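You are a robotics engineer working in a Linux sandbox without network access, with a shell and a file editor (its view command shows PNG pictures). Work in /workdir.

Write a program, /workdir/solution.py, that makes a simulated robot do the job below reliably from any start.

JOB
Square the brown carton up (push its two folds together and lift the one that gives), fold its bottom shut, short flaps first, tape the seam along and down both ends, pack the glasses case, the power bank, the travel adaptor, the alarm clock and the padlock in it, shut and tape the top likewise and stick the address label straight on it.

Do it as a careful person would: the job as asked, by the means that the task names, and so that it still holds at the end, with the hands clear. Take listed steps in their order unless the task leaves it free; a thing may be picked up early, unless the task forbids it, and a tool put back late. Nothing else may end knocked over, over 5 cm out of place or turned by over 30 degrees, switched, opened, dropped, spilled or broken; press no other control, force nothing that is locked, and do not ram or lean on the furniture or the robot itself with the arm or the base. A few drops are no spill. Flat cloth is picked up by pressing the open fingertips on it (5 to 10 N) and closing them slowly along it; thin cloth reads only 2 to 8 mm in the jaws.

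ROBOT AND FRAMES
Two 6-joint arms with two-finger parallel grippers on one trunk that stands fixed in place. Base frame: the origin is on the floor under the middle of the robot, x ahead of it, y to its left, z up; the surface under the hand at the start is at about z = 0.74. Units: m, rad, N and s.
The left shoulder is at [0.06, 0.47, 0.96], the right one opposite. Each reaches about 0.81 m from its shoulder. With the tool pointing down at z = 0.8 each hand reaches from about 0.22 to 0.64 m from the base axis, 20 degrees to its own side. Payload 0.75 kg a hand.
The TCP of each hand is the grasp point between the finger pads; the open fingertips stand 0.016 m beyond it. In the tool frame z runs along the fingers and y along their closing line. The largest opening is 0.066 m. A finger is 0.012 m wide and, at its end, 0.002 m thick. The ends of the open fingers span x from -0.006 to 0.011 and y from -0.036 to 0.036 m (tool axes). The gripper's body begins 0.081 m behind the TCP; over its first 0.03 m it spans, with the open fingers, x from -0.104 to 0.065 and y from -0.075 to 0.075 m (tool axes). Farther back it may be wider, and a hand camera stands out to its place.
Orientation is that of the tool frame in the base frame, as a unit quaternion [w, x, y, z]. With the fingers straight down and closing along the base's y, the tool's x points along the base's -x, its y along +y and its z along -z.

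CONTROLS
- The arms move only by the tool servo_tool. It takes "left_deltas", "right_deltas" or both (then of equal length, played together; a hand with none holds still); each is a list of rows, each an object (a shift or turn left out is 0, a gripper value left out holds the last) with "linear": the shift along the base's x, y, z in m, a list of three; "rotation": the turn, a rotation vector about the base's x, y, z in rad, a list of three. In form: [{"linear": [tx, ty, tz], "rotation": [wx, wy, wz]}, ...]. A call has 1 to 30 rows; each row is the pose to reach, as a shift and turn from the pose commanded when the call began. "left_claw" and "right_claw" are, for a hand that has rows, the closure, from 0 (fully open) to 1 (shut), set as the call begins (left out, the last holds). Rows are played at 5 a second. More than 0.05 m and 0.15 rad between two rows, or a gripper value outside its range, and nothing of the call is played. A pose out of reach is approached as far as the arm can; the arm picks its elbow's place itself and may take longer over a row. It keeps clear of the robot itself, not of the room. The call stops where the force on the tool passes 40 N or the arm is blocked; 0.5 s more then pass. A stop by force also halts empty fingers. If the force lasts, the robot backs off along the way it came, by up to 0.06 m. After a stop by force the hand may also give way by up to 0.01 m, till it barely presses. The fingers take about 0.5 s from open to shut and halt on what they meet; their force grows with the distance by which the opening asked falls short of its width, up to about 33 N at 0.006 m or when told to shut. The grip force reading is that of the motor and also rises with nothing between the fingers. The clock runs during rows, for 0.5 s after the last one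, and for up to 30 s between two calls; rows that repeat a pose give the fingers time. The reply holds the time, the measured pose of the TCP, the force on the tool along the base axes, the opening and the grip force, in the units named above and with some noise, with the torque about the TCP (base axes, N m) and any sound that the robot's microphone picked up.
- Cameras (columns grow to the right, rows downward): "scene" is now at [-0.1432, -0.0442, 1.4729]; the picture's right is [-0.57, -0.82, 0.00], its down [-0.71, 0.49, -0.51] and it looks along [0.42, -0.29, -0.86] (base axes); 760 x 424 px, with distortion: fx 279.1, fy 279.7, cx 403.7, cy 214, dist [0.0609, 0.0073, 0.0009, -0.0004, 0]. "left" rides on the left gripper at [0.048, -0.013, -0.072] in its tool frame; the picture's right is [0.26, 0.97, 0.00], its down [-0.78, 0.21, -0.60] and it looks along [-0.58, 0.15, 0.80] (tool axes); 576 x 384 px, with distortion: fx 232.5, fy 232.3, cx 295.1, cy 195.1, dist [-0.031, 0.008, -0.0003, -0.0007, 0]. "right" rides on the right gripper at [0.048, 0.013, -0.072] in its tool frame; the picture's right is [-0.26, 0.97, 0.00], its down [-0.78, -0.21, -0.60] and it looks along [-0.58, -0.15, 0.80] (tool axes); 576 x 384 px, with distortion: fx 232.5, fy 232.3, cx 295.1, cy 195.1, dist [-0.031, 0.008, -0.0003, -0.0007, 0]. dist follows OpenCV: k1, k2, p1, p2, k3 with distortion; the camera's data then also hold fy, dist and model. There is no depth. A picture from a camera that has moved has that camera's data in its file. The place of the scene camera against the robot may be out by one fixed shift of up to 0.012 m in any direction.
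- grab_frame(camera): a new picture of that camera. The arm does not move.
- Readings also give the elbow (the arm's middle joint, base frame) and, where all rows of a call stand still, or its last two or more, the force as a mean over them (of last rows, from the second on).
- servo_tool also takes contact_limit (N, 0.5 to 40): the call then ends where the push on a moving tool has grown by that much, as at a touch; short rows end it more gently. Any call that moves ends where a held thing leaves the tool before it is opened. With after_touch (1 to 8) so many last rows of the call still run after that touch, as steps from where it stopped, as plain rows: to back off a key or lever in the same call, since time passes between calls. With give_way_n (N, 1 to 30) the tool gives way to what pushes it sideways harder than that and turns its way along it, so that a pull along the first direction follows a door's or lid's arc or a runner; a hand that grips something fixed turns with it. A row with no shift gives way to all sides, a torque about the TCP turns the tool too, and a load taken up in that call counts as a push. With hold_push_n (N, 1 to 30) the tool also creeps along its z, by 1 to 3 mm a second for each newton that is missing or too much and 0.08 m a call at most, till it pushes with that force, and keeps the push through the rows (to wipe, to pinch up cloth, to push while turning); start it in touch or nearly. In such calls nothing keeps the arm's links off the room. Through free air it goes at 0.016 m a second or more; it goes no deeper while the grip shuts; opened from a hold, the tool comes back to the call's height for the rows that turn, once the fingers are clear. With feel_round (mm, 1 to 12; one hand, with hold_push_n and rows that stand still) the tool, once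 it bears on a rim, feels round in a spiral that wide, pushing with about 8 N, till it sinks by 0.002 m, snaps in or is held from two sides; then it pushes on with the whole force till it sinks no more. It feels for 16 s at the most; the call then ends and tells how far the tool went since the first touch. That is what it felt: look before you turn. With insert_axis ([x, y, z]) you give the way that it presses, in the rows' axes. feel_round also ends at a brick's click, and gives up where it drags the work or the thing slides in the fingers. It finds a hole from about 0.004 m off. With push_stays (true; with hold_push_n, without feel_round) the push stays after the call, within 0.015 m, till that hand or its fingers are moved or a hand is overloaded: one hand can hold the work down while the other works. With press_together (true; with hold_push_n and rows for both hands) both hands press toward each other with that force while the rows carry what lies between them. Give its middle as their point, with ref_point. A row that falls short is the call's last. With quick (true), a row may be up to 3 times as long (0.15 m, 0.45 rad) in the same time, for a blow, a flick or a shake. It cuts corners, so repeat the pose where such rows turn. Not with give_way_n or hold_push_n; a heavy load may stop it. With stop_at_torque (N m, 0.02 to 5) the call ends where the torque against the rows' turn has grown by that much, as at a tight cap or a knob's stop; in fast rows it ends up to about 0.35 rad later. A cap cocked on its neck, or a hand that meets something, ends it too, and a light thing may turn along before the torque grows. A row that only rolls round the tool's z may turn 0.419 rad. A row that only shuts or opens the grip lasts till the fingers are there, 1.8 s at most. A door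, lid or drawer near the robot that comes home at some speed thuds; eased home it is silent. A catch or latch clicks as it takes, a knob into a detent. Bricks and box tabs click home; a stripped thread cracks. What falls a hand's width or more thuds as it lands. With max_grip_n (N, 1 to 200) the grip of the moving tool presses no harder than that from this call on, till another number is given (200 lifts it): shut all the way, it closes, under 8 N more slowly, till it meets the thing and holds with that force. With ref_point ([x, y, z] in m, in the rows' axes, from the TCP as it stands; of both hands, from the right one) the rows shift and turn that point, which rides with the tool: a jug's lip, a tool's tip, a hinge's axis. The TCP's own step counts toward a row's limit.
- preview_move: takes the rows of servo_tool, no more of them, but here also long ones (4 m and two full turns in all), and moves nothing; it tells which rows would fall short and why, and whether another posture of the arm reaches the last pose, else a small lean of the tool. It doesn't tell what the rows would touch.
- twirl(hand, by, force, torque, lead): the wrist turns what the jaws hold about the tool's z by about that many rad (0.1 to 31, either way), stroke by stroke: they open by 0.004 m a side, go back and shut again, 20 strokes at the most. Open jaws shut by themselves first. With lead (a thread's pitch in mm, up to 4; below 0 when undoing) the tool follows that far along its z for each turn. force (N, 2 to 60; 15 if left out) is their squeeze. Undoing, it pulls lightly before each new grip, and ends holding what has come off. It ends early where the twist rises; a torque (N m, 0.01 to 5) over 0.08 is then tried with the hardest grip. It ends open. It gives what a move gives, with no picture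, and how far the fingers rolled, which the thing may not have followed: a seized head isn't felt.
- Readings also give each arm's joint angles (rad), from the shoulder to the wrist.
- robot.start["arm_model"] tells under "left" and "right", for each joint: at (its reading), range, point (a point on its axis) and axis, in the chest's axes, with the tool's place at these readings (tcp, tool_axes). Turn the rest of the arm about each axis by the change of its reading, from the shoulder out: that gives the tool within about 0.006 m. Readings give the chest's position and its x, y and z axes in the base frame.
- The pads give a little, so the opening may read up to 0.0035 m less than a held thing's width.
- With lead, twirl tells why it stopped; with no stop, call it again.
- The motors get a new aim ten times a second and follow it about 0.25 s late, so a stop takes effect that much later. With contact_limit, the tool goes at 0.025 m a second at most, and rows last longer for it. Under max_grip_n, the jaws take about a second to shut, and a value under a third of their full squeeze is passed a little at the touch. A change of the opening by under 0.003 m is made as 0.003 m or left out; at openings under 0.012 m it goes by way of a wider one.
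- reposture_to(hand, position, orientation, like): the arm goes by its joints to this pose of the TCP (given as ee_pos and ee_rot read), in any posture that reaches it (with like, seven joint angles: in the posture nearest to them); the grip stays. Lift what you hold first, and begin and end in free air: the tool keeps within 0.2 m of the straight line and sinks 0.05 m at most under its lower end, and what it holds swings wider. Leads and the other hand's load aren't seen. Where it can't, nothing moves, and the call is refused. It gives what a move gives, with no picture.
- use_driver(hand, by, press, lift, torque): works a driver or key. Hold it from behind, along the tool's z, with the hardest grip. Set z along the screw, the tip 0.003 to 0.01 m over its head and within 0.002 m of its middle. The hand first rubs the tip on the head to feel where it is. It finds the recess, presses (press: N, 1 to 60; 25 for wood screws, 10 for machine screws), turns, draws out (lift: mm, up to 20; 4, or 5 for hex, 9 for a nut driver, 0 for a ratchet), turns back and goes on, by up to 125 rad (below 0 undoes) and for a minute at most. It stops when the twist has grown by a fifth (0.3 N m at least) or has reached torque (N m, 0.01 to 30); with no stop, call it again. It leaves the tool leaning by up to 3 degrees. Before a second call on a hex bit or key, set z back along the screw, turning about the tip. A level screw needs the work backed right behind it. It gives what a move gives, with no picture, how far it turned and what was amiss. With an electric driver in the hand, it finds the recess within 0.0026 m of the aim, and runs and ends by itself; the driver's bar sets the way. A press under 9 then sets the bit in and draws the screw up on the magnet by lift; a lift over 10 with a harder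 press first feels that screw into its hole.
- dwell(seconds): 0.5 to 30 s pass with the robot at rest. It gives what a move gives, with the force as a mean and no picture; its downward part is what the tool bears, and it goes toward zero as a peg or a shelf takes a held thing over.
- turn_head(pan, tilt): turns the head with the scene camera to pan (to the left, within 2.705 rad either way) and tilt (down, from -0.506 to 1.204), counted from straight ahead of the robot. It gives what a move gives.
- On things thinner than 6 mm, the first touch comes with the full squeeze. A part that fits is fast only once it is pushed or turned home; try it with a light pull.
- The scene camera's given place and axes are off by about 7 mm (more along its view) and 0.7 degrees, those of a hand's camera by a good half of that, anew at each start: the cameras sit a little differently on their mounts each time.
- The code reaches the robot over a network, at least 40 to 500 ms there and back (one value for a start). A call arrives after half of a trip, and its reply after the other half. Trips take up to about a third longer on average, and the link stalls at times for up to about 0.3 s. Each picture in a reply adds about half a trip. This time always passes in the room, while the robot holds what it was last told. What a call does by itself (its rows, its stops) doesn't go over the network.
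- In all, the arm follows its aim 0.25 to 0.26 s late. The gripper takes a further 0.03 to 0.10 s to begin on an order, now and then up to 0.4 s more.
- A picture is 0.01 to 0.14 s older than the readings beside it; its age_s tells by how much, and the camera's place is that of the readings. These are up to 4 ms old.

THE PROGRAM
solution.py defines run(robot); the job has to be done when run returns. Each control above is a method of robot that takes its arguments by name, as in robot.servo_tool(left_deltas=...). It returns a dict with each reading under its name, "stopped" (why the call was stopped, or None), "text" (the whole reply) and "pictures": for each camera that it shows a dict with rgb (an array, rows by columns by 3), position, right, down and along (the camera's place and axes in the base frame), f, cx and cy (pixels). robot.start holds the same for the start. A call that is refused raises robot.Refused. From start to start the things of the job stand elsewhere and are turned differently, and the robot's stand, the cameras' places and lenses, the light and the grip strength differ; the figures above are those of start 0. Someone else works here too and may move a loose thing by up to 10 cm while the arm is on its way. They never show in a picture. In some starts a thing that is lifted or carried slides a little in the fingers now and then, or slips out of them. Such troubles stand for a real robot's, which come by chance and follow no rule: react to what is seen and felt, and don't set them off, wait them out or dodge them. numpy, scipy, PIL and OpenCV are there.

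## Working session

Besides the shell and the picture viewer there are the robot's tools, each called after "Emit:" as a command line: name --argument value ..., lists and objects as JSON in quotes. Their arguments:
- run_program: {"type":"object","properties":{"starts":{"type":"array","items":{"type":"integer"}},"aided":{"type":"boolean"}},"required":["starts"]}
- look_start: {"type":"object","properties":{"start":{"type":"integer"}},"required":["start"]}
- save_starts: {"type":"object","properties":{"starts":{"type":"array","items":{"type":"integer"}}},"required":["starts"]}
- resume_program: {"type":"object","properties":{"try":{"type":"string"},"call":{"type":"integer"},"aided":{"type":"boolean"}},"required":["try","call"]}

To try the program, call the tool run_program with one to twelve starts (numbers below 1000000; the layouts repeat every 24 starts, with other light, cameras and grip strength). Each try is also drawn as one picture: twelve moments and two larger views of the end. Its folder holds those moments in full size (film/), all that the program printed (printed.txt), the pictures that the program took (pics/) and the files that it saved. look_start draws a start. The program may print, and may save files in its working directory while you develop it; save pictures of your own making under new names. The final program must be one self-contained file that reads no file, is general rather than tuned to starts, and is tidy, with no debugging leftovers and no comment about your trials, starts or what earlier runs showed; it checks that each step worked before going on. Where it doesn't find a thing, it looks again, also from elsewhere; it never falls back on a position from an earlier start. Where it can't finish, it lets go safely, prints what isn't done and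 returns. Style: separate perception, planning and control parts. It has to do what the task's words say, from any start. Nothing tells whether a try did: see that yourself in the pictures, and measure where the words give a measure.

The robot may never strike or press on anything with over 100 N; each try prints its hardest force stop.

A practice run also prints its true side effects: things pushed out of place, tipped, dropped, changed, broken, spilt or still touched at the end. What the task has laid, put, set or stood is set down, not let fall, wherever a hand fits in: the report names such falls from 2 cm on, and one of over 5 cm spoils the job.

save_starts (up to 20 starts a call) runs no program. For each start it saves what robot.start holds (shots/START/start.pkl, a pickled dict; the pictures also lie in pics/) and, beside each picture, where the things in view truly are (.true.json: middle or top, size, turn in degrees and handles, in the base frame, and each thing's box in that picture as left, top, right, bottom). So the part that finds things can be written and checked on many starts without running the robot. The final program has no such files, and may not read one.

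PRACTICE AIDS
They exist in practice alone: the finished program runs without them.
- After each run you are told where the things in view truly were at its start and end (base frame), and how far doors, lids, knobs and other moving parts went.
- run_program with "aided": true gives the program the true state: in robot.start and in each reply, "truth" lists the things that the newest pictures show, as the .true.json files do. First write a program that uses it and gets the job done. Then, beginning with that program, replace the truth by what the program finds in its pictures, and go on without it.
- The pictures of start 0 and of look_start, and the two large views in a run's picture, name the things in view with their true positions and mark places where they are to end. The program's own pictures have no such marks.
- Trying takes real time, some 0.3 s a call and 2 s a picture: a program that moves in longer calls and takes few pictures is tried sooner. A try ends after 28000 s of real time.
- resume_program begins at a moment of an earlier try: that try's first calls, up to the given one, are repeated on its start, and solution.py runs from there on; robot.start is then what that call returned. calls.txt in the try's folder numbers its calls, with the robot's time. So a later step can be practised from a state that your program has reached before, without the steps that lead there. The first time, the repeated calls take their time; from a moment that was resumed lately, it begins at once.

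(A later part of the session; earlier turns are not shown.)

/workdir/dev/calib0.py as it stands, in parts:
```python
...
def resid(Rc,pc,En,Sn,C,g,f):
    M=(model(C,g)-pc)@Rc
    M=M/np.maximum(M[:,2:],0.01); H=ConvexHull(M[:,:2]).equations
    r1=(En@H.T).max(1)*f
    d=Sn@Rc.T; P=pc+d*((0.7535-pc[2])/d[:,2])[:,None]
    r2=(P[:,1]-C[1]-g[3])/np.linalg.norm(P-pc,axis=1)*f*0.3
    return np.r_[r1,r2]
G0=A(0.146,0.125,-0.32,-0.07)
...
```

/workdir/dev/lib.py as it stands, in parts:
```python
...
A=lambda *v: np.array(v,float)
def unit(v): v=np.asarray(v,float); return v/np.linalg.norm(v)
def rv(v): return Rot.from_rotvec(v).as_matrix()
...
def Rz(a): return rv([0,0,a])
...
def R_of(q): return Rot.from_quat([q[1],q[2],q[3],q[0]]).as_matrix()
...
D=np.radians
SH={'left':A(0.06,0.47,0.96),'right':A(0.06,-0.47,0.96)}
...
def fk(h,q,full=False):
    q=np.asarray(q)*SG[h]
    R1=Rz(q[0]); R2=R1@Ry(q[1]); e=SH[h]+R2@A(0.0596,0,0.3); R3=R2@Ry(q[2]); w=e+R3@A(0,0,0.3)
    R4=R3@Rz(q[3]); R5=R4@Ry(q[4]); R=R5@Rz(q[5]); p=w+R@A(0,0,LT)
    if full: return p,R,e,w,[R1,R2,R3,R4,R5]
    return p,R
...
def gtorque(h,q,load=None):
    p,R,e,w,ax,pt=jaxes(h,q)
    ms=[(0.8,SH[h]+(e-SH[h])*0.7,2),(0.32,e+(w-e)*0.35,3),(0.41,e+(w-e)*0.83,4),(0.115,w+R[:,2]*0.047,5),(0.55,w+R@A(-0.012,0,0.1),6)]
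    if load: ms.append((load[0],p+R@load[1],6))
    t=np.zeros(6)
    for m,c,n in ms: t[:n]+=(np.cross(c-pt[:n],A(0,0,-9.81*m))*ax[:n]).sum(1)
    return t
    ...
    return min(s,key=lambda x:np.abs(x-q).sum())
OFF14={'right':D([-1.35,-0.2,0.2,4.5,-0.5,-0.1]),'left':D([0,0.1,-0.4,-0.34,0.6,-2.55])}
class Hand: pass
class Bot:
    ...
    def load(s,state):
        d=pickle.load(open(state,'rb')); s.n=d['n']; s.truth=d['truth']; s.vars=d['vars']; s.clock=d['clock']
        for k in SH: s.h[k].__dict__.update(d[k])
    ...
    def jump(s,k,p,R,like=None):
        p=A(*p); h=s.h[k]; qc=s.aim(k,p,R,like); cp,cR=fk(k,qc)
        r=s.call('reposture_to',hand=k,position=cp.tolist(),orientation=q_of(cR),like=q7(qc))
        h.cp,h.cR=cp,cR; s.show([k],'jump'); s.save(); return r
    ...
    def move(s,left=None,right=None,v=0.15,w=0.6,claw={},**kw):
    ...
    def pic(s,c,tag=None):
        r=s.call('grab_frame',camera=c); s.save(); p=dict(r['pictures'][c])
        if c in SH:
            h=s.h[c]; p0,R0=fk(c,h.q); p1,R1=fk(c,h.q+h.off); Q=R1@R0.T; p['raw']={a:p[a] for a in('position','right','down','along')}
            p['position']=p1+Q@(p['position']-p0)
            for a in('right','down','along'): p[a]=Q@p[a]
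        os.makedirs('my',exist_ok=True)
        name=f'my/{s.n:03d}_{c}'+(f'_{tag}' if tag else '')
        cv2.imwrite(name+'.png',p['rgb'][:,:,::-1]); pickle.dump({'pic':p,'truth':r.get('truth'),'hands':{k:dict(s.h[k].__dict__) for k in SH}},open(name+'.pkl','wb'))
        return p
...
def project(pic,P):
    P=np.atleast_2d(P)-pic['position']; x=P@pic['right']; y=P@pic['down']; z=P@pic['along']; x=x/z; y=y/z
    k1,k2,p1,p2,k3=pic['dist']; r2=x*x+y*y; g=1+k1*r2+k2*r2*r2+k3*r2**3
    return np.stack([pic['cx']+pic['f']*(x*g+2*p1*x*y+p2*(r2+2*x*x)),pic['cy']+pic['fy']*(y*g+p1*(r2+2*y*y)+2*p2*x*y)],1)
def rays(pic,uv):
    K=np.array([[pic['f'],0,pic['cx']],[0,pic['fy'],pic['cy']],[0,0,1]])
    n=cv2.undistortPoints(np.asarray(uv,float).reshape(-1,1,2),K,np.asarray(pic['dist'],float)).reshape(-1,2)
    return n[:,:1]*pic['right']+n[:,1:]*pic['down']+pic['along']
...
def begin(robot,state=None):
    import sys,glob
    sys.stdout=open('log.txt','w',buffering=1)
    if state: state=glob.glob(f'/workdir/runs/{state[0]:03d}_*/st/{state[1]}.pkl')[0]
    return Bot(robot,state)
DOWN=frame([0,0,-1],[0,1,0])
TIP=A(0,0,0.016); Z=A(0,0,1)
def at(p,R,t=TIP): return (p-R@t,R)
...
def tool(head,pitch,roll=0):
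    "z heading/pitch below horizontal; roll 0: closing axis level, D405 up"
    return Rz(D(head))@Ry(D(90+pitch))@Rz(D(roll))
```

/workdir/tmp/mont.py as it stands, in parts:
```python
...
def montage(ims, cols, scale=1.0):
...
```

View /workdir/tmp/v.png

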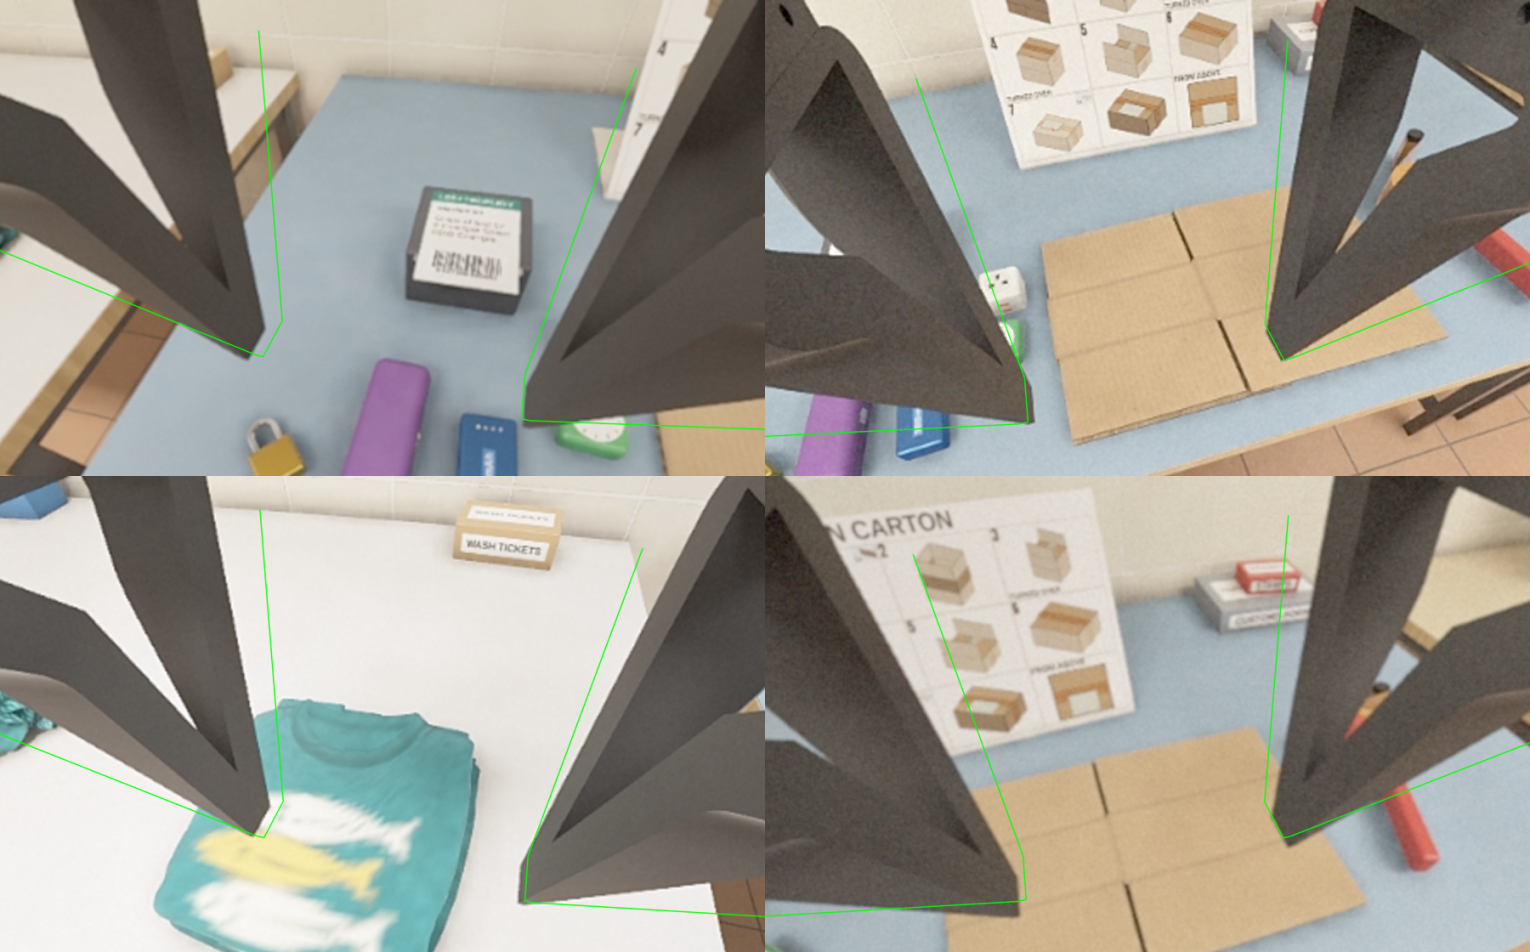

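```bash
cd /workdir && cat > dev/fing.py <<'EOF'
import sys; sys.path[:0]=['/workdir/dev','/workdir/tmp']
from lib import *; from mont import *
from scipy.optimize import least_squares
from scipy.sparse import lil_matrix
def segs(g,op):
    out=[]
    for i,s in enumerate((1,-1)):
        xa,xb,xc,zb,yd,xe=g[i*6:i*6+6]; y=op/2
        A_,B,C,D_,E=A(xa,s*y,-0.03),A(xb,s*y,zb),A(xc,s*y,zb),A(xc,s*(y+yd),zb),A(xe,s*(y+0.0155),-0.02)
        out+=[(A_,B,s,0.1,0.93,14),(B,C,s,0.2,0.8,5),(D_,E,s,0.08,0.7,12)]
    return out
def pts(g,op):
    P=[];T=[]
    for a,b,s,f0,f1,n in segs(g,op):
        P+=[a+(b-a)*f for f in np.linspace(f0,f1,n)]; T+=[unit(b-a)*s]*n
    return np.array(P),np.array(T)
def cam(o,m):
    Q=rv(m[:3]); p=o['pic']; return dict(p,position=o['pc']+m[3:],right=Q@o['Rc'][:,0],down=Q@o['Rc'][:,1],along=Q@o['Rc'][:,2])
def match(o,g,m,rng):
    P,T=pts(g,o['op']); c=cam(o,m); u=project(c,P); t=project(c,P+T*1e-3)-u; t/=np.linalg.norm(t,axis=1,keepdims=True); N=np.c_[-t[:,1],t[:,0]]
    s=np.arange(-rng-3,rng+3.01,0.25); X=(u[:,:1]+N[:,:1]*s).astype(np.float32); Y=(u[:,1:]+N[:,1:]*s).astype(np.float32)
    prof=cv2.remap(o['im'],X,Y,cv2.INTER_LINEAR); d=(prof[:,12:]-prof[:,:-12]); d=d[:,6:-6]; s=s[12:-12]
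    k=d.argmax(1); mx=d.max(1); w=np.clip(d-0.6*mx[:,None],0,None)*(np.abs(np.arange(len(s))-k[:,None])<10)
    e=(w*s).sum(1)/(w.sum(1)+1e-6); o['E']=u+N*e[:,None]; o['N']=N; o['ok']=mx>30
def res(o,g,m):
    P,_=pts(g,o['op']); return ((project(cam(o,m),P)-o['E'])*o['N']).sum(1)*o['ok']
def obs(pic,p,R,op):
    return dict(pic=pic,pc=R.T@(pic['position']-p),Rc=R.T@np.array([pic['right'],pic['down'],pic['along']]).T,op=op,im=cv2.GaussianBlur(pic['rgb'].max(2).astype(np.float32),(0,0),0.8))
SIG=A(*[D(0.3)]*3,*[0.0025]*3)
def fit1(o,g):
    m=np.zeros(6)
    for rng in (14,8,4,3):
        match(o,g,m,rng); m=least_squares(lambda m:np.r_[res(o,g,m),m/SIG*0.7],m,loss='cauchy',f_scale=rng/4,x_scale=SIG).x
    return m
if __name__=='__main__':
    O=[]
    for n in range(24):
        st=pickle.load(open(f'/workdir/shots/{n}/start.pkl','rb'))
        for k in SH: O.append(dict(obs(st['pictures'][k],A(*st[k+'_ee_pos']),R_of(st[k+'_ee_rot']),0.066),k=k,n=n))
    g=np.tile(A(-0.024,-0.006,0.006,0.016,0.002,0.019),2); g0=g.copy()
    for it in range(3):
        M=np.array([fit1(o,g) for o in O]); n=len(res(O[0],g,M[0]))
        S=lil_matrix((48*(n+6)+12,12+288),dtype=int); S[:,:12]=1
        for i in range(48): S[i*(n+6):(i+1)*(n+6),12+6*i:18+6*i]=1
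        fun=lambda x:np.r_[np.concatenate([np.r_[res(o,x[:12],m),m/SIG*1.0] for o,m in zip(O,x[12:].reshape(-1,6))]),(x[:12]-g0)/0.004]
        x=least_squares(fun,np.r_[g,M.ravel()],jac_sparsity=S,loss='soft_l1',f_scale=1,x_scale=np.r_[[0.002]*12,np.tile(SIG,48)],max_nfev=15).x; g=x[:12]; M=x[12:].reshape(-1,6)
        r=np.array([res(o,g,m) for o,m in zip(O,M)]); print((g*1000).round(1),np.median(np.abs(r)).round(2),np.percentile(np.abs(r),90).round(2))
    print(np.median(r,0).round(1)); M[:,:3]=np.degrees(M[:,:3]); M[:,3:]*=1000
    print('mean L',M[::2].mean(0),'R',M[1::2].mean(0)); print('std',M.std(0)); print(M[28:30]); print(np.linalg.norm(M[:,3:],axis=1).round(1))
EOF
python3 dev/fing.py
```

```text
[-22.2  -4.3  12.6  12.8 -19.9  18.6 -22.7  -7.6   7.8  14.2   3.5  20.8] 0.0 0.0
[-20.8  -4.9   6.8  11.8  -1.4  21.7 -22.   -6.6   7.5  15.8   2.6  21.1] 0.0 0.0
[-22.7  -3.9   8.   12.8   0.   21.6 -20.5  -8.2   9.1  15.4   3.6  22.5] 0.0 0.0
[0. 0. 0. 0. 0. 0. 0. 0. 0. 0. 0. 0. 0. 0. 0. 0. 0. 0. 0. 0. 0. 0. 0. 0. 0. 0. 0. 0. 0. 0. 0. 0. 0. 0. 0. 0. 0. 0. 0. 0. 0. 0. 0. 0. 0. 0. 0. 0. 0. 0. 0. 0. 0.
 0. 0. 0. 0. 0. 0. 0. 0. 0.]
mean L [-0.     -0.0181  0.2212 -0.5578 -0.434  -0.3423] R [ 0.0105  0.016  -0.0339  1.2164 -1.5989  0.3281]
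std [0.0501 0.0453 0.9431 3.7974 4.8738 1.8543]
[[ 0.0422 -0.0325  0.0344 -0.8663 -6.4701 -0.6612]
 [ 0.1646 -0.0134 -1.0461 -1.941   1.3563 -0.115 ]]
[ 2.   5.7  2.5  8.2  1.1  0.   1.7  4.8  8.7 29.   0.   0.   2.1  0.   0.   2.7  9.4  4.2  2.7  0.   2.8  2.7  1.5  0.   5.   5.3  2.2  3.5  6.6  2.4  6.7
  0.   4.6  5.3  4.9  1.9  5.7  5.7  5.6 20.9  2.3  3.   3.5  1.3  5.9  0.   4.6  0. ]
```

```bash
cd /workdir && sed -i 's/N=np.c_\[-t\[:,1\],t\[:,0\]\]/N=np.c_[t[:,1],-t[:,0]]/' dev/fing.py && python3 dev/fing.py
```

```text
[-9.  -2.4  8.3  9.7  2.3 13.9 -6.9 -0.4  8.8  8.4  4.  14.7] 0.1 0.81
[-10.3  -2.2   9.7  18.1  -4.8  16.1  -9.4  -1.3  10.2  16.6  -4.   16.3] 0.18 0.52
[-10.4  -2.1   9.7  18.7  -4.8  16.6  -9.5  -1.4  10.2  17.7  -4.4  16.8] 0.19 0.57
[-0.   0.   0.   0.   0.   0.   0.   0.  -0.  -0.  -0.1 -0.1 -0.1 -0.1 -0.1 -0.1 -0.  -0.   0.   0.   0.2  0.1 -0.2 -0.2 -0.2 -0.1 -0.1 -0.  -0.   0.1  0.1
  0.   0.   0.   0.   0.  -0.  -0.   0.  -0.  -0.  -0.  -0.   0.  -0.1 -0.1 -0.1 -0.   0.   0.1  0.   0.4  0.  -0.  -0.1 -0.1 -0.1 -0.1 -0.1 -0.1 -0.1 -0. ]
mean L [ 1.1109  0.0062  0.171  -0.4702  2.7396  1.6131] R [-1.3831 -0.0065 -0.161  -0.4439 -2.0494  1.1481]
std [1.3376 0.1045 0.299  3.2149 3.0985 3.7365]
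[[ 1.409  -0.2553  0.4398 -1.4574  1.8381  6.3978]
 [-1.7032  0.0162  0.0232  3.478  -2.4119 -2.0305]]
[ 6.7  7.   4.7  8.8  1.1  5.3  3.2  8.3 10.1 11.5  7.9  2.5  4.4  2.8  6.4  5.6  3.6  2.   4.2  1.2  5.1  5.5  2.4  6.9  6.7  5.3  6.8  6.   6.8  4.7  5.7
  4.1  2.   3.3  8.1  5.7  8.4  5.6  6.   6.   5.2  4.   8.   2.9  8.9  4.4  6.   8.5]
```

```bash
cd /workdir && python3 - <<'EOF'
s=open('dev/fing.py').read()
a=s.index("        xa,xb,xc"); b=s.index("        out+=[(A_")
s=s[:a]+"""        xa,ya,xb,yb,zb,xc,yc,zc,xd,yd,xe,ye=g; y=op/2
        A_,B,C,D_,E=A(xa,s*(y+ya),-0.03),A(xb,s*(y+yb),zb),A(xc,s*(y+yc),zc),A(xd,s*(y+yd),zc),A(xe,s*(y+ye),-0.02)
"""+s[b:]
s=s.replace("g=np.tile(A(-0.024,-0.006,0.006,0.016,0.002,0.019),2)","g=A(-0.024,0.001,-0.006,0.001,0.016,0.006,0.001,0.016,0.006,0.003,0.019,0.0155)")
s=s.replace("48*(n+6)+12,12+288),dtype=int); S[:,:12]=1","48*(n+6)+24,12+288),dtype=int); S[:,:12]=1; S[-12:]=1")
s=s.replace("(x[:12]-g0)/0.004]","(x[:12]-g0)/0.01,(x[12:].reshape(24,2,6).mean(0)/SIG).ravel()*4]").replace("jac_sparsity=S,","").replace("max_nfev=15","max_nfev=6").replace("range(3):","range(2):")
open('dev/fing.py','w').write(s)
EOF
time python3 dev/fing.py
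```

```text
[-16.5  -0.5  -2.5  -1.5   5.3  13.6  -0.5   8.3   7.2  -1.9  12.2  20.4] 0.35 1.94
[-12.9   0.1   3.2  -3.4   6.1  12.3  -2.    6.3  12.8  -5.3  12.5  21.6] 0.4 1.18
[-0.2  0.2  0.5  0.5  0.3  0.1  0.1 -0.  -0.1 -0.3 -0.5 -0.6 -0.5 -0.3  0.   0.   0.   0.   0.   0.2  0.   0.   0.  -0.  -0.2 -0.3 -0.5 -0.4 -0.5 -0.8 -1.
  0.   0.   0.1  0.3  0.3  0.2  0.  -0.  -0.1 -0.2 -0.1 -0.2 -0.3 -0.1  0.   0.   0.   0.   0.   0.5  0.3  0.2  0.1 -0.  -0.1 -0.3 -0.4 -0.6 -0.7 -1.  -1.1]
mean L [-1.7719  1.1843 -0.2448 -2.9737 -0.4839  0.2372] R [ 0.096   2.5072 -0.0707 -4.5304 -0.8071 -0.4593]
std [2.9826 3.3417 2.1358 5.961  5.0099 4.483 ]
[[ -0.1557   6.8981   0.1306 -10.6039   0.5623  -1.9136]
 [  0.0423  -0.0064   0.1298   1.5611  -0.8185  -0.7298]]
[ 5.  14.2  5.8 15.9  1.9  6.   3.1 13.5 15.1 12.8 10.8  2.5 14.4  1.2  5.4 12.3  4.2  9.2  4.8  2.6  4.1 17.2 18.9  4.5 16.  11.9 12.8  4.4 10.8  1.9  4.5
 15.4  2.5  3.1 13.5  5.6  8.6 15.9 10.1  6.1  6.1  4.2  6.7  1.4 14.   3.6  8.8  8. ]
real	0m42.911s
user	0m43.815s
sys	0m0.243s
```

```bash
cd /workdir && python3 - <<'EOF'
s=open('dev/fing.py').read()
a=s.index("def segs"); b=s.index("def pts")
s=s[:a]+'''def segs(g,op,hs):
    out=[]
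    for i,s in enumerate((hs,-hs)):
        xa,xb,yb,yc,xd,xe=g[i*6:i*6+6]; y=op/2
        out+=[(A(xa,s*(y+.001),-0.03),A(xb,s*(y+.001),.016),s,0.1,0.93,14),(A(-.006,s*(y+yb),.016),A(.006,s*(y+yc),.016),s,0.25,0.8,5),(A(xd,s*(y+.003),.016),A(xe,s*(y+.016),-0.02),s,0.08,0.7,12)]
    return out
'''+s[b:]
s=s.replace("def pts(g,op):","def pts(g,op,hs):").replace("in segs(g,op)","in segs(g,op,hs)").replace("pts(g,o['op'])","pts(g,o['op'],np.sign(o['pc'][1]))")
s=s.replace("g=A(-0.024,0.001,-0.006,0.001,0.016,0.006,0.001,0.016,0.006,0.003,0.019,0.0155)","g=np.tile(A(-0.016,-0.005,0.001,0.001,0.007,0.019),2)")
s=s.replace("(x[12:].reshape(24,2,6).mean(0)/SIG).ravel()*4]","(x[12:].reshape(24,2,6).mean(0)/SIG).ravel()*2]").replace("range(2):","range(3):").replace("max_nfev=6","max_nfev=5")
s+='''    ims=[]
    for i in (28,29,6,15):
        o=O[i]; m=M[i].copy(); m[:3]=D(m[:3]); m[3:]/=1000; P,_=pts(g,0.066,np.sign(o['pc'][1])); im=cv2.resize(o['pic']['rgb'][:,:,::-1],None,fx=2,fy=2)
        for u in project(cam(o,m),P): cv2.circle(im,tuple(np.round(u*2+.5).astype(int).tolist()),2,(0,255,0),-1)
        ims.append(cv2.rotate(im,cv2.ROTATE_180)[0:560,100:1000])
    cv2.imwrite('/workdir/tmp/v.png',montage(ims,2,0.6))
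'''
open('dev/fing.py','w').write(s)
EOF
time python3 dev/fing.py
```

```text
[-12.7  -7.5   1.1   0.2   7.9  17.6 -15.2  -5.5   5.1   1.9   7.8  18. ] 0.36 1.54
[-11.8  -7.8  -2.   -0.5   8.4  17.  -14.6  -6.1   4.9   2.    8.4  16.9] 0.12 0.51
[-11.8  -7.7  -1.6  -1.6   8.4  16.9 -14.7  -6.    4.9   2.    8.4  16.9] 0.07 0.29
[ 0.   0.  -0.   0.   0.1 -0.   0.   0.   0.  -0.   0.   0.   0.   0.1  2.3  0.9 -0.5 -0.6 -0.3 -0.  -0.  -0.  -0.  -0.   0.   0.   0.   0.   0.   0.   0.
 -0.  -0.   0.   0.  -0.  -0.   0.   0.  -0.   0.   0.   0.   0.   0.   0.   0.   0.   0.   0.   0.   0.  -0.  -0.   0.   0.   0.   0.   0.   0.   0.   0. ]
mean L [ 0.2516 -0.656  -0.203  -1.0897  0.9736  6.4598] R [-0.4805 -0.6202 -0.054  -0.5067 -0.2851  6.5853]
std [0.6084 0.3967 0.5137 2.9929 2.1144 4.0661]
[[ 0.4167 -0.889   0.2071 -2.3022  0.3357 11.828 ]
 [-0.778  -0.4357  0.2258  2.4551 -0.5654  3.7681]]
[ 5.7 11.8 10.2 13.6  4.6 10.7  8.4 13.   6.5  8.1 12.7  7.2  6.9  6.1  4.2 10.   4.8  5.7  6.9  4.9  9.5  2.2  6.3  4.6 11.3 11.1 10.6  4.3 12.1  4.5  1.3
  7.7  5.1  7.5 13.2 10.2 13.9  8.   8.7 11.5  5.6  9.1 11.6  3.5  4.8  8.2  7.9  6.1]
real	0m50.488s
user	0m50.356s
sys	0m0.304s
```

View /workdir/tmp/v.png

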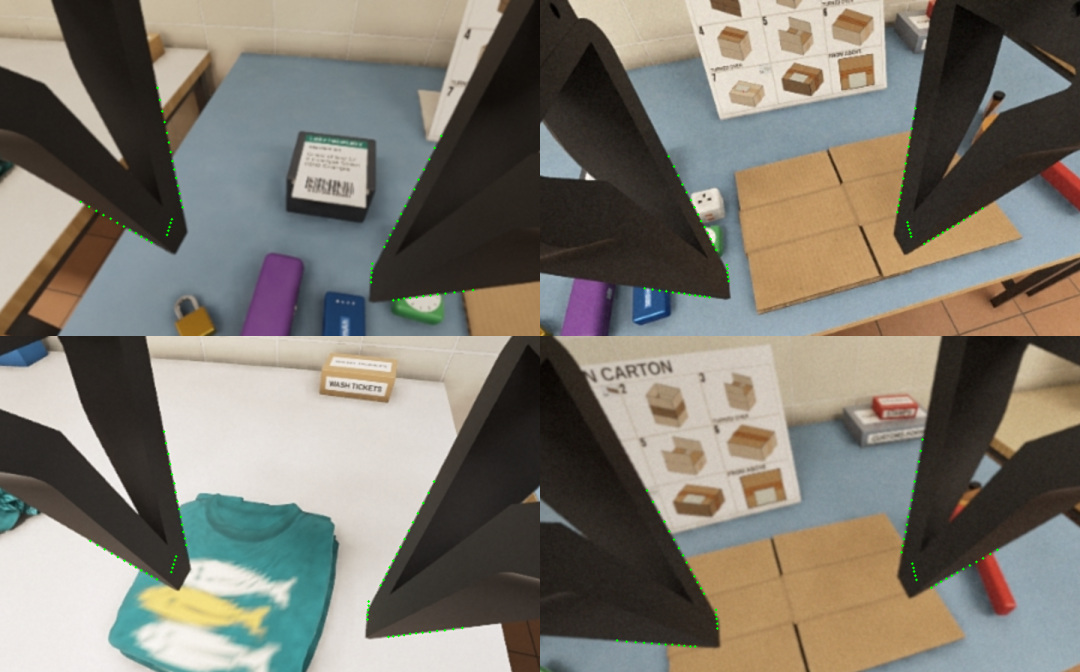

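```bash
cd /workdir && cat > tmp/f2.py <<'EOF'
import sys; sys.path[:0]=['/workdir/dev','/workdir/tmp']
from lib import *
from scipy.optimize import least_squares
cvt=lambda X,Y:A((1151-(X/0.85+100)-.5)/2,(767-Y/0.85-.5)/2)
TL=[np.array([cvt(*q) for q in f]) for f in (((225,100),(265,328),(249,358),(80,258)),((640,185),(526,386),(524,428),(700,410)))]
def edge(im,a,b,rng,ins):
    u=a+(b-a)*np.linspace(0.2,0.85,14)[:,None]; t=unit(b-a); N=A(-t[1],t[0]); N=N if N@(a-ins)>0 else -N
    s=np.arange(-rng-3,rng+3.01,0.25); prof=cv2.remap(im,(u[:,:1]+N[0]*s).astype('f'),(u[:,1:]+N[1]*s).astype('f'),1); d=(prof[:,12:]-prof[:,:-12])[:,6:-6]; s=s[12:-12]
    k=d.argmax(1); mx=d.max(1); w=np.clip(d-0.6*mx[:,None],0,None)*(np.abs(np.arange(len(s))-k[:,None])<10)
    E=u+N*((w*s).sum(1)/(w.sum(1)+1e-6))[:,None]; return E,np.minimum(mx,60).mean()
out={}
for n in range(24):
    st=pickle.load(open(f'/workdir/shots/{n}/start.pkl','rb'))
    for k in SH:
        pic=st['pictures'][k]; im=cv2.GaussianBlur(pic['rgb'].max(2).astype('f'),(0,0),0.8); p=A(*st[k+'_ee_pos']); R=R_of(st[k+'_ee_rot'])
        for j,T in enumerate(TL):
            T=T.copy()
            if k=='right': T[:,0]=2*pic['cx']-T[:,0]
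            ins=T[[0,3]].mean(0)
            best=max(((sum(edge(im,T[i]+(dx,dy),T[i+1]+(dx,dy),1,ins)[1] for i in range(3)),dx,dy) for dx in range(-15,16,2) for dy in range(-15,16,2)))
            T=T+best[1:]; L=[]
            for i in range(3):
                E,sc=edge(im,T[i],T[i+1],4,ins); d=rays(pic,E); d=d@np.array([pic['right'],pic['down'],pic['along']]).T
                v=cv2.fitLine((d[:,:2]*200).astype('f'),cv2.DIST_HUBER,0.3,0.01,0.01).ravel(); a=np.r_[v[2:]/200,1]; L.append(np.cross(a,np.r_[v[:2],0]))
            cs=[np.cross(L[0],L[1]),np.cross(L[1],L[2]),np.cross(L[0],[0,1,-0.6]),np.cross(L[2],[1,0,-0.8*np.sign(T[1,0]-pic['cx'])])]
            Rc=R.T@np.array([pic['right'],pic['down'],pic['along']]).T
            out.setdefault((k,j),[]).append((np.array([c[:2]/c[2] for c in cs]),Rc,R.T@(pic['position']-p)))
M={}
for key,v in out.items():
    c=np.array([x[0] for x in v]); Rc=np.mean([x[1] for x in v],0); pc=np.mean([x[2] for x in v],0); M[key]=(np.median(c,0),Rc,pc); print(key,(c.mean(0)*232).round(1).tolist(),(c.std(0)*232).round(1).tolist())
print(Rc,pc)
for j in(0,1):
    c=(M['left',j][0]*[-1,1]+M['right',j][0])/2; _,Rc,pc=M['right',j]; d=np.c_[c,np.ones(4)]@Rc.T
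    print(j,'on z=.016',(pc+d*((0.016-pc[2])/d[:,2])[:,None])[:2].round(4).tolist()); s=np.sign((pc+d[0]*0.1)[1]); print('  on y=.033',(pc+d*((s*0.033-pc[1])/d[:,1])[:,None]).round(4).tolist())
pickle.dump(M,open('tmp/f2.pkl','wb'))
EOF
python3 tmp/f2.py
```

```text
('left', 0) [[67.7, -10.4], [77.9, -29.5], [97.7, 139.2], [185.6, 31.7]] [[7.0, 5.1], [7.7, 5.4], [9.8, 0.0], [0.0, 9.2]]
('left', 1) [[-79.8, -44.1], [-78.4, -68.7], [-178.8, 139.2], [-185.6, -58.0]] [[8.1, 6.2], [8.9, 6.4], [14.5, 0.0], [0.0, 9.2]]
('right', 0) [[-70.1, -11.6], [-80.4, -30.1], [-100.8, 139.2], [-185.6, 29.4]] [[4.8, 6.1], [5.2, 6.9], [7.5, 0.0], [0.0, 10.2]]
('right', 1) [[75.5, -45.5], [73.9, -69.1], [173.1, 139.2], [185.6, -57.6]] [[5.9, 7.7], [6.2, 7.9], [11.6, 0.0], [0.0, 11.2]]
[[-0.2565 -0.7758 -0.5764]
 [ 0.9666 -0.2058 -0.153 ]
 [ 0.0001 -0.5964  0.8027]] [ 0.0484  0.0127 -0.073 ]
0 on z=.016 [[-0.0015, -0.0336, 0.016], [0.0086, -0.0336, 0.016]]
  on y=.033 [[-0.0009, -0.033, 0.0149], [0.0091, -0.033, 0.0149], [-0.0136, -0.033, -0.0435], [0.0257, -0.033, -0.0383]]
1 on z=.016 [[-0.0014, 0.0328, 0.016], [0.0092, 0.0328, 0.016]]
  on y=.033 [[-0.0018, 0.033, 0.0168], [0.0088, 0.033, 0.0167], [-0.0073, 0.033, -0.0529], [0.0307, 0.033, -0.0441]]
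```

```bash
cd /workdir && cat > tmp/f3.py <<'EOF'
import sys; sys.path[:0]=['/workdir/dev','/workdir/tmp']
from lib import *
M=pickle.load(open('tmp/f2.pkl','rb')); ray={}
for j in(0,1):
    c=(M['left',j][0]*[-1,1]+M['right',j][0])/2; _,Rc,pc=M['right',j]; d=np.c_[c,np.ones(4)]@Rc.T; m=A(1,-1 if j==0 else 1,1); ray[j]=(pc*m,d*m)
for a,b in((0,2),(1,3)):
    N=np.array([np.cross(ray[j][1][a],ray[j][1][b]) for j in(0,1)]); o=np.array([N[j]@ray[j][0] for j in(0,1)])
    for z in(0.016,0,-0.02): print(a,z,np.linalg.solve(N[:,:2],o-N[:,2]*z).round(4))
EOF
python3 tmp/f3.py
```

```text
0 0.016 [0.0007 0.0321]
0 0 [-0.0053  0.0338]
0 -0.02 [-0.0128  0.0359]
1 0.016 [0.0079 0.0364]
1 0 [0.0108 0.0442]
1 -0.02 [0.0145 0.0541]
```

```bash
cd /workdir && cat >> tmp/f3.py <<'EOF'
for j in(0,1):
    pc,d=ray[j]; P=[]
    for a,b,y in((0,2,0.035),(1,3,0.052)):
        N=np.cross(d[a],d[b]); P.append(A((N@pc-N[1]*y+N[2]*0.02)/N[0],y,-0.02))
    B,C=(pc+d*((0.016-pc[2])/d[:,2])[:,None])[:2]
    print(j,(np.array([P[0],B,C,P[1]])-[0,0.033,0]).round(4).tolist())
EOF
python3 tmp/f3.py | tail -2
```

```text
0 [[-0.0115, 0.002, -0.02], [-0.0015, 0.0006, 0.016], [0.0086, 0.0006, 0.016], [0.0151, 0.019, -0.02]]
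1 [[-0.0104, 0.002, -0.02], [-0.0014, -0.0002, 0.016], [0.0092, -0.0002, 0.016], [0.0153, 0.019, -0.02]]
```

```bash
cd /workdir
cat > dev/fing.py <<'EOF'
import sys; sys.path[:0]=['/workdir/dev','/workdir/tmp']
from lib import *; from mont import *
from scipy.optimize import least_squares
FING=[np.array(x) for x in ([[-0.0115,0.002,-0.02],[-0.0015,0.0006,0.016],[0.0086,0.0006,0.016],[0.0151,0.019,-0.02]],[[-0.0104,0.002,-0.02],[-0.0014,-0.0002,0.016],[0.0092,-0.0002,0.016],[0.0153,0.019,-0.02]])]
def pts(op,hs):
    P=[];T=[]
    for F,s in zip(FING,(-hs,hs)):
        F=(F+A(0,op/2,0))*A(1,s,1)
        for i,(f0,f1,n) in enumerate(((0.05,0.93,10),(0.25,0.75,5),(0.12,0.9,10))):
            P+=[F[i]+(F[i+1]-F[i])*f for f in np.linspace(f0,f1,n)]; T+=[unit(F[i+1]-F[i])*s]*n
    return np.array(P),np.array(T)
def cam(o,m):
    Q=rv(m[:3]); p=o['pic']; return dict(p,position=o['pc']+m[3:],right=Q@o['Rc'][:,0],down=Q@o['Rc'][:,1],along=Q@o['Rc'][:,2])
def normals(o,m):
    c=cam(o,m); u=project(c,o['P']); t=project(c,o['P']+o['T']*1e-3)-u; t/=np.linalg.norm(t,axis=1,keepdims=True); return u,np.c_[t[:,1],-t[:,0]]
def match(o,m,rng):
    u,N=normals(o,m)
    s=np.arange(-rng-3,rng+3.01,0.25); X=(u[:,:1]+N[:,:1]*s).astype(np.float32); Y=(u[:,1:]+N[:,1:]*s).astype(np.float32)
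    prof=cv2.remap(o['im'],X,Y,cv2.INTER_LINEAR); d=(prof[:,12:]-prof[:,:-12]); d=d[:,6:-6]; s=s[12:-12]
    k=d.argmax(1); mx=d.max(1); w=np.clip(d-0.6*mx[:,None],0,None)*(np.abs(np.arange(len(s))-k[:,None])<10)
    e=(w*s).sum(1)/(w.sum(1)+1e-6); o['E']=u+N*e[:,None]; o['N']=N; o['ok']=mx>30
def res(o,m): return ((project(cam(o,m),o['P'])-o['E'])*o['N']).sum(1)*o['ok']
def obs(pic,p,R,op):
    o=dict(pic=pic,pc=R.T@(pic['position']-p),Rc=R.T@np.array([pic['right'],pic['down'],pic['along']]).T,op=op,im=cv2.GaussianBlur(np.minimum(pic['rgb'].max(2),150).astype(np.float32),(0,0),0.8))
    o['P'],o['T']=pts(op,np.sign(o['pc'][1])); return o
SIG=A(*[D(0.3)]*3,*[0.0025]*3)
def fit1(o):
    m=np.zeros(6)
    for rng in (22,12,6,3):
        match(o,m,rng); m=least_squares(lambda m:np.r_[res(o,m),m/SIG*1.0],m,loss='cauchy',f_scale=rng/4,x_scale=SIG).x
    return m
if __name__=='__main__':
    O=[]
    for n in range(24):
        st=pickle.load(open(f'/workdir/shots/{n}/start.pkl','rb'))
        for k in SH: O.append(dict(obs(st['pictures'][k],A(*st[k+'_ee_pos']),R_of(st[k+'_ee_rot']),0.066),k=k,n=n))
    M=np.array([fit1(o) for o in O]); r=np.array([res(o,m) for o,m in zip(O,M)]); print(np.percentile(np.abs(r),90,axis=1).round(1),np.mean([o['ok'] for o in O]))
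    print(np.median(r,0).round(1)); M[:,:3]=np.degrees(M[:,:3]); M[:,3:]*=1000
    print('mean L',M[::2].mean(0),'R',M[1::2].mean(0)); print('std',M.std(0)); print(M[28:30])
EOF
python3 dev/fing.py
cat > dev/calib3.py <<'EOF'
from calib0 import *; import fing
C=A(0.497,-0.145)
def campose(o,dq,m):
    k=o['k']; q=o['h']['q']; p0,R0=fk(k,q); p1,R1=fk(k,q+dq)
    Rc=R1@rv(m[:3])@R0.T@o['Rc']; pc=p1+R1@(R0.T@(o['pc']-p0)+m[3:]); return Rc,pc
for run in ['006_start14','006_start38']:
    O=pickle.load(open(f'tmp/{run}.pkl','rb'))
    for k in ['right','left']:
        S=[o for o in O if o['k']==k and o['in']>0.75]
        F=[fing.obs(o['p'],o['h'].get('rp',o['h']['p']),o['h'].get('rR',o['h']['R']),0.066) for o in S[:3]]; ms=np.array([fing.fit1(f) for f in F])
        for o in S: o['g']=gtorque(k,o['h']['q']); o['En']=o['En'][::3]; o['Sn']=o['Sn'][::4]
        print(run,k,len(S),'finger fit',np.degrees(ms.mean(0)[:3]).round(2),(ms.mean(0)[3:]*1000).round(1),(ms.std(0)[3:]*1000).round(1))
        for mode in ['off','off+comp']:
            def fun(x,sc):
                r=[fing.res(f,x[6:12])*3 for f in F]
                for o in S:
                    dq=x[:6].copy()
                    if 'comp' in mode: dq+=x[12:18]*o['g']
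                    Rc,pc=campose(o,dq,x[6:12]); r.append(resid(Rc,pc,o['En'],o['Sn'],C,G0+x[18:22],o['p']['f']))
                return np.r_[np.concatenate(r),sc*3*x/np.r_[[0.05]*6,[0.007]*3,[0.003]*3,[0.05]*6,[0.003]*4]]
            x=np.zeros(22); x[6:12]=ms.mean(0)
            for sc in (8,2,1): x=least_squares(fun,x,args=(sc,),loss='cauchy',f_scale=sc,max_nfev=12).x
            r=fun(x,1)[150:-22]
            print(' ',mode,'med',np.median(np.abs(r)).round(2),'p90',np.percentile(np.abs(r),90).round(2),'off',np.degrees(x[:6]).round(2),'cam',np.degrees(x[6:9]).round(2),(x[9:12]*1000).round(1),'geo',G0+x[18:22])
            if 'comp' in mode: print('       comp deg/Nm',np.degrees(x[12:18]).round(2))
EOF
cd /workdir && PYTHONPATH=dev python3 dev/calib3.py
```

```text
[0.5 0.5 0.3 0.4 0.3 0.4 0.3 0.3 0.4 0.4 0.3 0.3 0.2 0.4 0.4 0.3 0.4 0.4 0.5 0.3 0.8 0.3 0.3 0.3 0.4 0.3 0.4 0.3 0.4 0.3 0.6 0.3 0.7 0.3 0.4 0.5 0.4 0.2 0.4
 0.3 0.2 0.2 0.4 0.3 0.3 0.2 0.4 0.2] 0.9783333333333334
[ 0.   0.   0.  -0.  -0.   0.  -0.  -0.1 -0.  -0.1  0.   0.   0.   0.   0.1  0.2  0.  -0.1 -0.1 -0.  -0.   0.  -0.  -0.  -0.1  0.1  0.1  0.  -0.   0.   0.1
  0.   0.1  0.1  0.1 -0.1 -0.1 -0.1 -0.1  0.   0.  -0.  -0.  -0.   0.   0.   0.   0.   0.1  0.1]
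mean L [-0.2527 -0.0345  0.1477 -0.0172  0.9912 -0.2286] R [ 0.0381  0.0221 -0.1944 -0.1519  0.2393 -0.5323]
std [0.3384 0.1105 0.2891 3.5328 2.4426 3.526 ]
[[-0.0198 -0.3323  0.441  -0.7937 -0.0491  4.2479]
 [-0.2984 -0.0695  0.0641  4.1473  0.0238 -3.7617]]Traceback (most recent call last):
  File "/workdir/dev/calib3.py", line 1, in <module>
    from calib0 import *; import fing
    ^^^^^^^^^^^^^^^^^^^^
  File "/workdir/dev/calib0.py", line 2, in <module>
    from lib import *; from mont import *
    ^^^^^^^^^^^^^^^^^
  File "/workdir/dev/lib.py", line 1, in <module>
    import numpy as np, pickle, os, time, json, cv2
ModuleNotFoundError: No module named 'cv2'
```

```bash
cd /workdir && python3 dev/calib3.py
```

```text
006_start14 right 23 finger fit [-0.29 -0.12  0.01] [ 4.6  0.6 -3.3] [0.8 0.3 0.2]
  off med 0.4 p90 1.58 off [-1.4  -0.08  0.07  4.49 -0.4  -0.19] cam [-0.41 -0.37  0.13] [ 4.7  0.1 -3.3] geo [ 0.1456  0.1243 -0.3148 -0.0674]
  off+comp med 0.4 p90 1.5 off [-1.42 -0.28  0.01  4.49 -0.44 -0.2 ] cam [-0.41 -0.35  0.13] [ 4.7  0.1 -3.2] geo [ 0.1458  0.1242 -0.3151 -0.0676]
       comp deg/Nm [-0.    0.01  0.06  0.19  0.15 -4.33]
006_start14 left 24 finger fit [-0.09 -0.1   0.52] [-0.5  0.2  4.9] [0.1 0.5 0.6]
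  off med 0.41 p90 1.69 off [-0.12 -0.03 -0.28 -0.34  0.69 -2.41] cam [-0.14 -0.25  0.33] [-0.  -0.3  4.4] geo [ 0.1455  0.1251 -0.3096 -0.0661]
  off+comp med 0.39 p90 1.59 off [-0.11  0.44 -1.37 -0.36  0.82 -2.45] cam [-0.14 -0.26  0.34] [-0.  -0.3  4.5] geo [ 0.1453  0.1246 -0.3092 -0.0664]
       comp deg/Nm [ 0.   -0.04  0.24  0.01 -0.22  3.6 ]
006_start38 right 23 finger fit [-0.5   0.06 -0.38] [2.3 3.5 4.3] [0.1 0.6 0. ]
  off med 0.52 p90 1.93 off [-1.33 -0.22  0.27  4.5  -0.46 -0.04] cam [-0.54  0.2  -0.26] [2.2 3.5 4. ] geo [ 0.1457  0.1248 -0.3152 -0.067 ]
  off+comp med 0.47 p90 1.87 off [-1.35 -0.59  0.78  4.49 -0.45 -0.16] cam [-0.51  0.27 -0.14] [2.1 3.7 4.2] geo [ 0.1462  0.1248 -0.3156 -0.0674]
       comp deg/Nm [-0.    0.02 -0.12  0.58  0.07  0.47]
006_start38 left 24 finger fit [0.04 0.15 0.03] [1.7 1.2 1.1] [0.5 0.1 0.3]
  off med 0.51 p90 2.29 off [ 0.07  0.31 -0.6  -0.32  0.65 -2.23] cam [0.29 0.42 0.21] [1.3 1.8 0.5] geo [ 0.1449  0.1228 -0.311  -0.0672]
  off+comp med 0.47 p90 2.4 off [ 0.14  1.09 -1.7  -0.32  0.77 -2.21] cam [0.33 0.41 0.21] [1.3 1.8 0.6] geo [ 0.1449  0.1211 -0.3129 -0.0689]
       comp deg/Nm [-0.   -0.06  0.17  0.07  0.21  1.06]
```

```bash
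cd /workdir && python3 - <<'EOF'
s=open('dev/lib.py').read()
s=s.replace("OFF14={'right':D([-1.35,-0.2,0.2,4.5,-0.5,-0.1]),'left':D([0,0.1,-0.4,-0.34,0.6,-2.55])}","OFF14={'right':D([-1.38,-0.1,0.1,4.5,-0.42,-0.15]),'left':D([-0.05,0.05,-0.35,-0.34,0.67,-2.4])}\nMOUNT14={'right':np.r_[D([-0.41,-0.37,0.13]),0.0047,0.0001,-0.0033],'left':np.r_[D([-0.14,-0.25,0.33]),0,-0.0003,0.0044]}")
s=s.replace("""Q=R1@R0.T; p['raw']""","""m=MOUNT14[c]; Q=R1@rv(m[:3])@R0.T; p['raw']""").replace("p['position']=p1+Q@(p['position']-p0)","p['position']=p1+R1@(R0.T@(p['position']-p0)+m[3:])")
s=s.replace("TIP=A(0,0,0.016)","TIP=A(0.0037,0,0.016)")
open('dev/lib.py','w').write(s)
EOF
cp solution.py dev/exp_stand.py
cat > solution.py <<'EOF'
import sys; sys.path.insert(0,'/workdir/dev')
from lib import *
def run(robot):
    b=begin(robot); p=A(0.487,0.043,0.759); R=tool(-95,70)
    b.jump('left',p+Z*0.07,R); b.pic('left'); b.move(left=(p+Z*0.027,R),v=0.06); b.pic('left')
    b.jump('left',A(0.43,0.15,0.87),tool(0,80)); b.pic('left')
    b.jump('left',A(0.56,0.15,0.86),tool(0,40)); b.pic('left')
EOF
dev/dry
```

```text
dry ok
```

Emit:
run_program --starts '[14]' --aided true

```text
start 14: the program ran to its end; ended at 10 s after 8 calls; force stops 0; side effects: none; picture: runs/019_start14/film.png
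truly, at the start (base frame, m): brown carton middle [0.497, -0.145, 0.742], turned -90.0 degrees; glasses case middle [0.437, 0.213, 0.757], turned -2.0 degrees; brown carton inside top [0.455, -0.145, 0.841], turned -90.0 degrees; power bank middle [0.427, 0.128, 0.751], turned 3.0 degrees; travel adaptor middle [0.559, 0.03, 0.759], turned -88.0 degrees; alarm clock middle [0.487, 0.043, 0.752], turned -95.0 degrees; padlock middle [0.41, 0.307, 0.749], turned -45.0 degrees; address label middle [0.63, 0.168, 0.815], turned -90.0 degrees; brown carton left bottom flap middle [0.403, -0.117, 0.749], turned to 0.0 degrees (shut 90.0, open 0.0); brown carton front bottom flap middle [0.399, -0.145, 0.742], turned to 0.0 degrees (shut 90.0, open 0.0); label feeder middle [0.648, 0.168, 0.777], turned -90.0 degrees; brown carton left wall middle [0.497, -0.117, 0.749], turned to 2.0 degrees (shut 90.0, open 0.0); brown carton back bottom flap middle [0.399, -0.34, 0.752], turned to 0.0 degrees (shut 90.0, open 0.0); brown carton right bottom flap middle [0.403, -0.368, 0.745], turned to -0.0 degrees (shut 90.0, open 0.0)
truly, at the end (base frame, m): glasses case middle [0.437, 0.213, 0.757], turned -2.0 degrees; brown carton inside top [0.455, -0.145, 0.841], turned -90.0 degrees; power bank middle [0.427, 0.128, 0.751], turned 3.0 degrees; travel adaptor middle [0.559, 0.03, 0.759], turned -88.0 degrees; alarm clock middle [0.481, 0.047, 0.752], turned -87.0 degrees; padlock middle [0.41, 0.307, 0.749], turned -45.0 degrees; address label middle [0.63, 0.168, 0.815], turned -90.0 degrees; label feeder middle [0.648, 0.168, 0.777], turned -90.0 degrees; brown carton left top flap middle [0.591, -0.117, 0.749], turned to 0.0 degrees (shut 90.0, open 0.0); brown carton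 left wall middle [0.497, -0.117, 0.749], turned to 2.0 degrees (shut 90.0, open 0.0); brown carton front top flap middle [0.595, -0.145, 0.742], turned to 0.0 degrees (shut 90.0, open 0.0); brown carton left bottom flap middle [0.403, -0.117, 0.749], turned to 0.0 degrees (shut 90.0, open 0.0); brown carton front bottom flap middle [0.399, -0.145, 0.742], turned to 0.0 degrees (shut 90.0, open 0.0); brown carton back bottom flap middle [0.399, -0.34, 0.752], turned to 0.0 degrees (shut 90.0, open 0.0); brown carton right bottom flap middle [0.403, -0.368, 0.745], turned to -0.0 degrees (shut 90.0, open 0.0)
truly, parts that move: brown carton left bottom flap turns from 90 (shut) to 0 (open) degrees: 0 at the start, 0 to 0 on the way, 0 at the end; brown carton front bottom flap turns from 90 (shut) to 0 (open) degrees: 0 at the start, 0 to 0 on the way, 0 at the end; brown carton left wall turns from 90 (shut) to 0 (open) degrees: 2 at the start, 2 to 2 on the way, 2 at the end; brown carton back bottom flap turns from 90 (shut) to 0 (open) degrees: 0 at the start, 0 to 0 on the way, 0 at the end; brown carton right bottom flap turns from 90 (shut) to 0 (open) degrees: -0 at the start, -0 to -0 on the way, -0 at the end; brown carton left top flap turns from 90 (shut) to 0 (open) degrees: 0 at the start, 0 to 0 on the way, 0 at the end; brown carton front top flap turns from 90 (shut) to 0 (open) degrees: 0 at the start, 0 to 0 on the way, 0 at the end; brown carton back wall turns from 90 (shut) to 0 (open) degrees: 178 at the start, 178 to 178 on the way, 178 at the end
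```

```bash
cd /workdir && dev/log; cat > dev/ov.py <<'EOF'
import sys,glob,os; sys.path[:0]=['/workdir/dev','/workdir/tmp']
from lib import *; from mont import *
run=sys.argv[1]; run=sorted(glob.glob('/workdir/runs/*'),key=os.path.getmtime)[-1] if run=='last' else glob.glob(f'/workdir/runs/{run}*')[0]
ims=[]
for f in sorted(glob.glob(run+'/my/*.pkl')):
    if sys.argv[4:] and not any(x in os.path.basename(f) for x in sys.argv[4:]): continue
    d=pickle.load(open(f,'rb')); p=d['pic']; im=cv2.resize(p['rgb'][:,:,::-1],None,fx=2,fy=2,interpolation=cv2.INTER_CUBIC)
    for t in d['truth']:
        if 'size' in t and 'centre' in t:
            P=np.array([(a,b,c) for a in(-.5,.5) for b in(-.5,.5) for c in(-.5,.5)])*t['size']@Rz(D(t['yaw'])).T+t['centre']
            if ((P-p['position'])@p['along']).min()<0.02: continue
            u=np.round(project(p,P)*2+.5).astype(int)
            for i in range(8):
                for k in(1,2,4):
                    if not i&k: cv2.line(im,u[i].tolist(),u[i|k].tolist(),(0,0,255),1)
    ims.append(im if 'scene' in f else cv2.rotate(im,cv2.ROTATE_180))
cv2.imwrite('/workdir/tmp/v.png',montage(ims,int(sys.argv[2]),float(sys.argv[3])/2))
EOF
python3 dev/ov.py last 2 1.2
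```

```text
/workdir/runs/019_start14/
[1 t=2.2] jump l p=[0.486 0.042 0.831] err=[-0.5 -0.7 2.2] rerr=[-0. -0.1 0.2] f=[-14.9 11.6 0.9] op=0.066 g=0.0
[3 t=4.3] l p=[0.487 0.041 0.789] err=[0.1 -2. 3.5] rerr=[-0.4 -0.2 -0.1] f=[1.8 -0.8 4.1] op=0.066 g=0.0
[5 t=7.2] jump l p=[0.432 0.149 0.87] err=[1.5 -0.9 0.3] rerr=[-0.1 -0.3 0.1] f=[10.3 -10.4 -4.2] op=0.066 g=0.1
[7 t=9.9] jump l p=[0.56 0.149 0.863] err=[0.3 -0.9 3.3] rerr=[-0.2 -0.3 0.2] f=[0.7 -2.2 3.3] op=0.066 g=0.0
```

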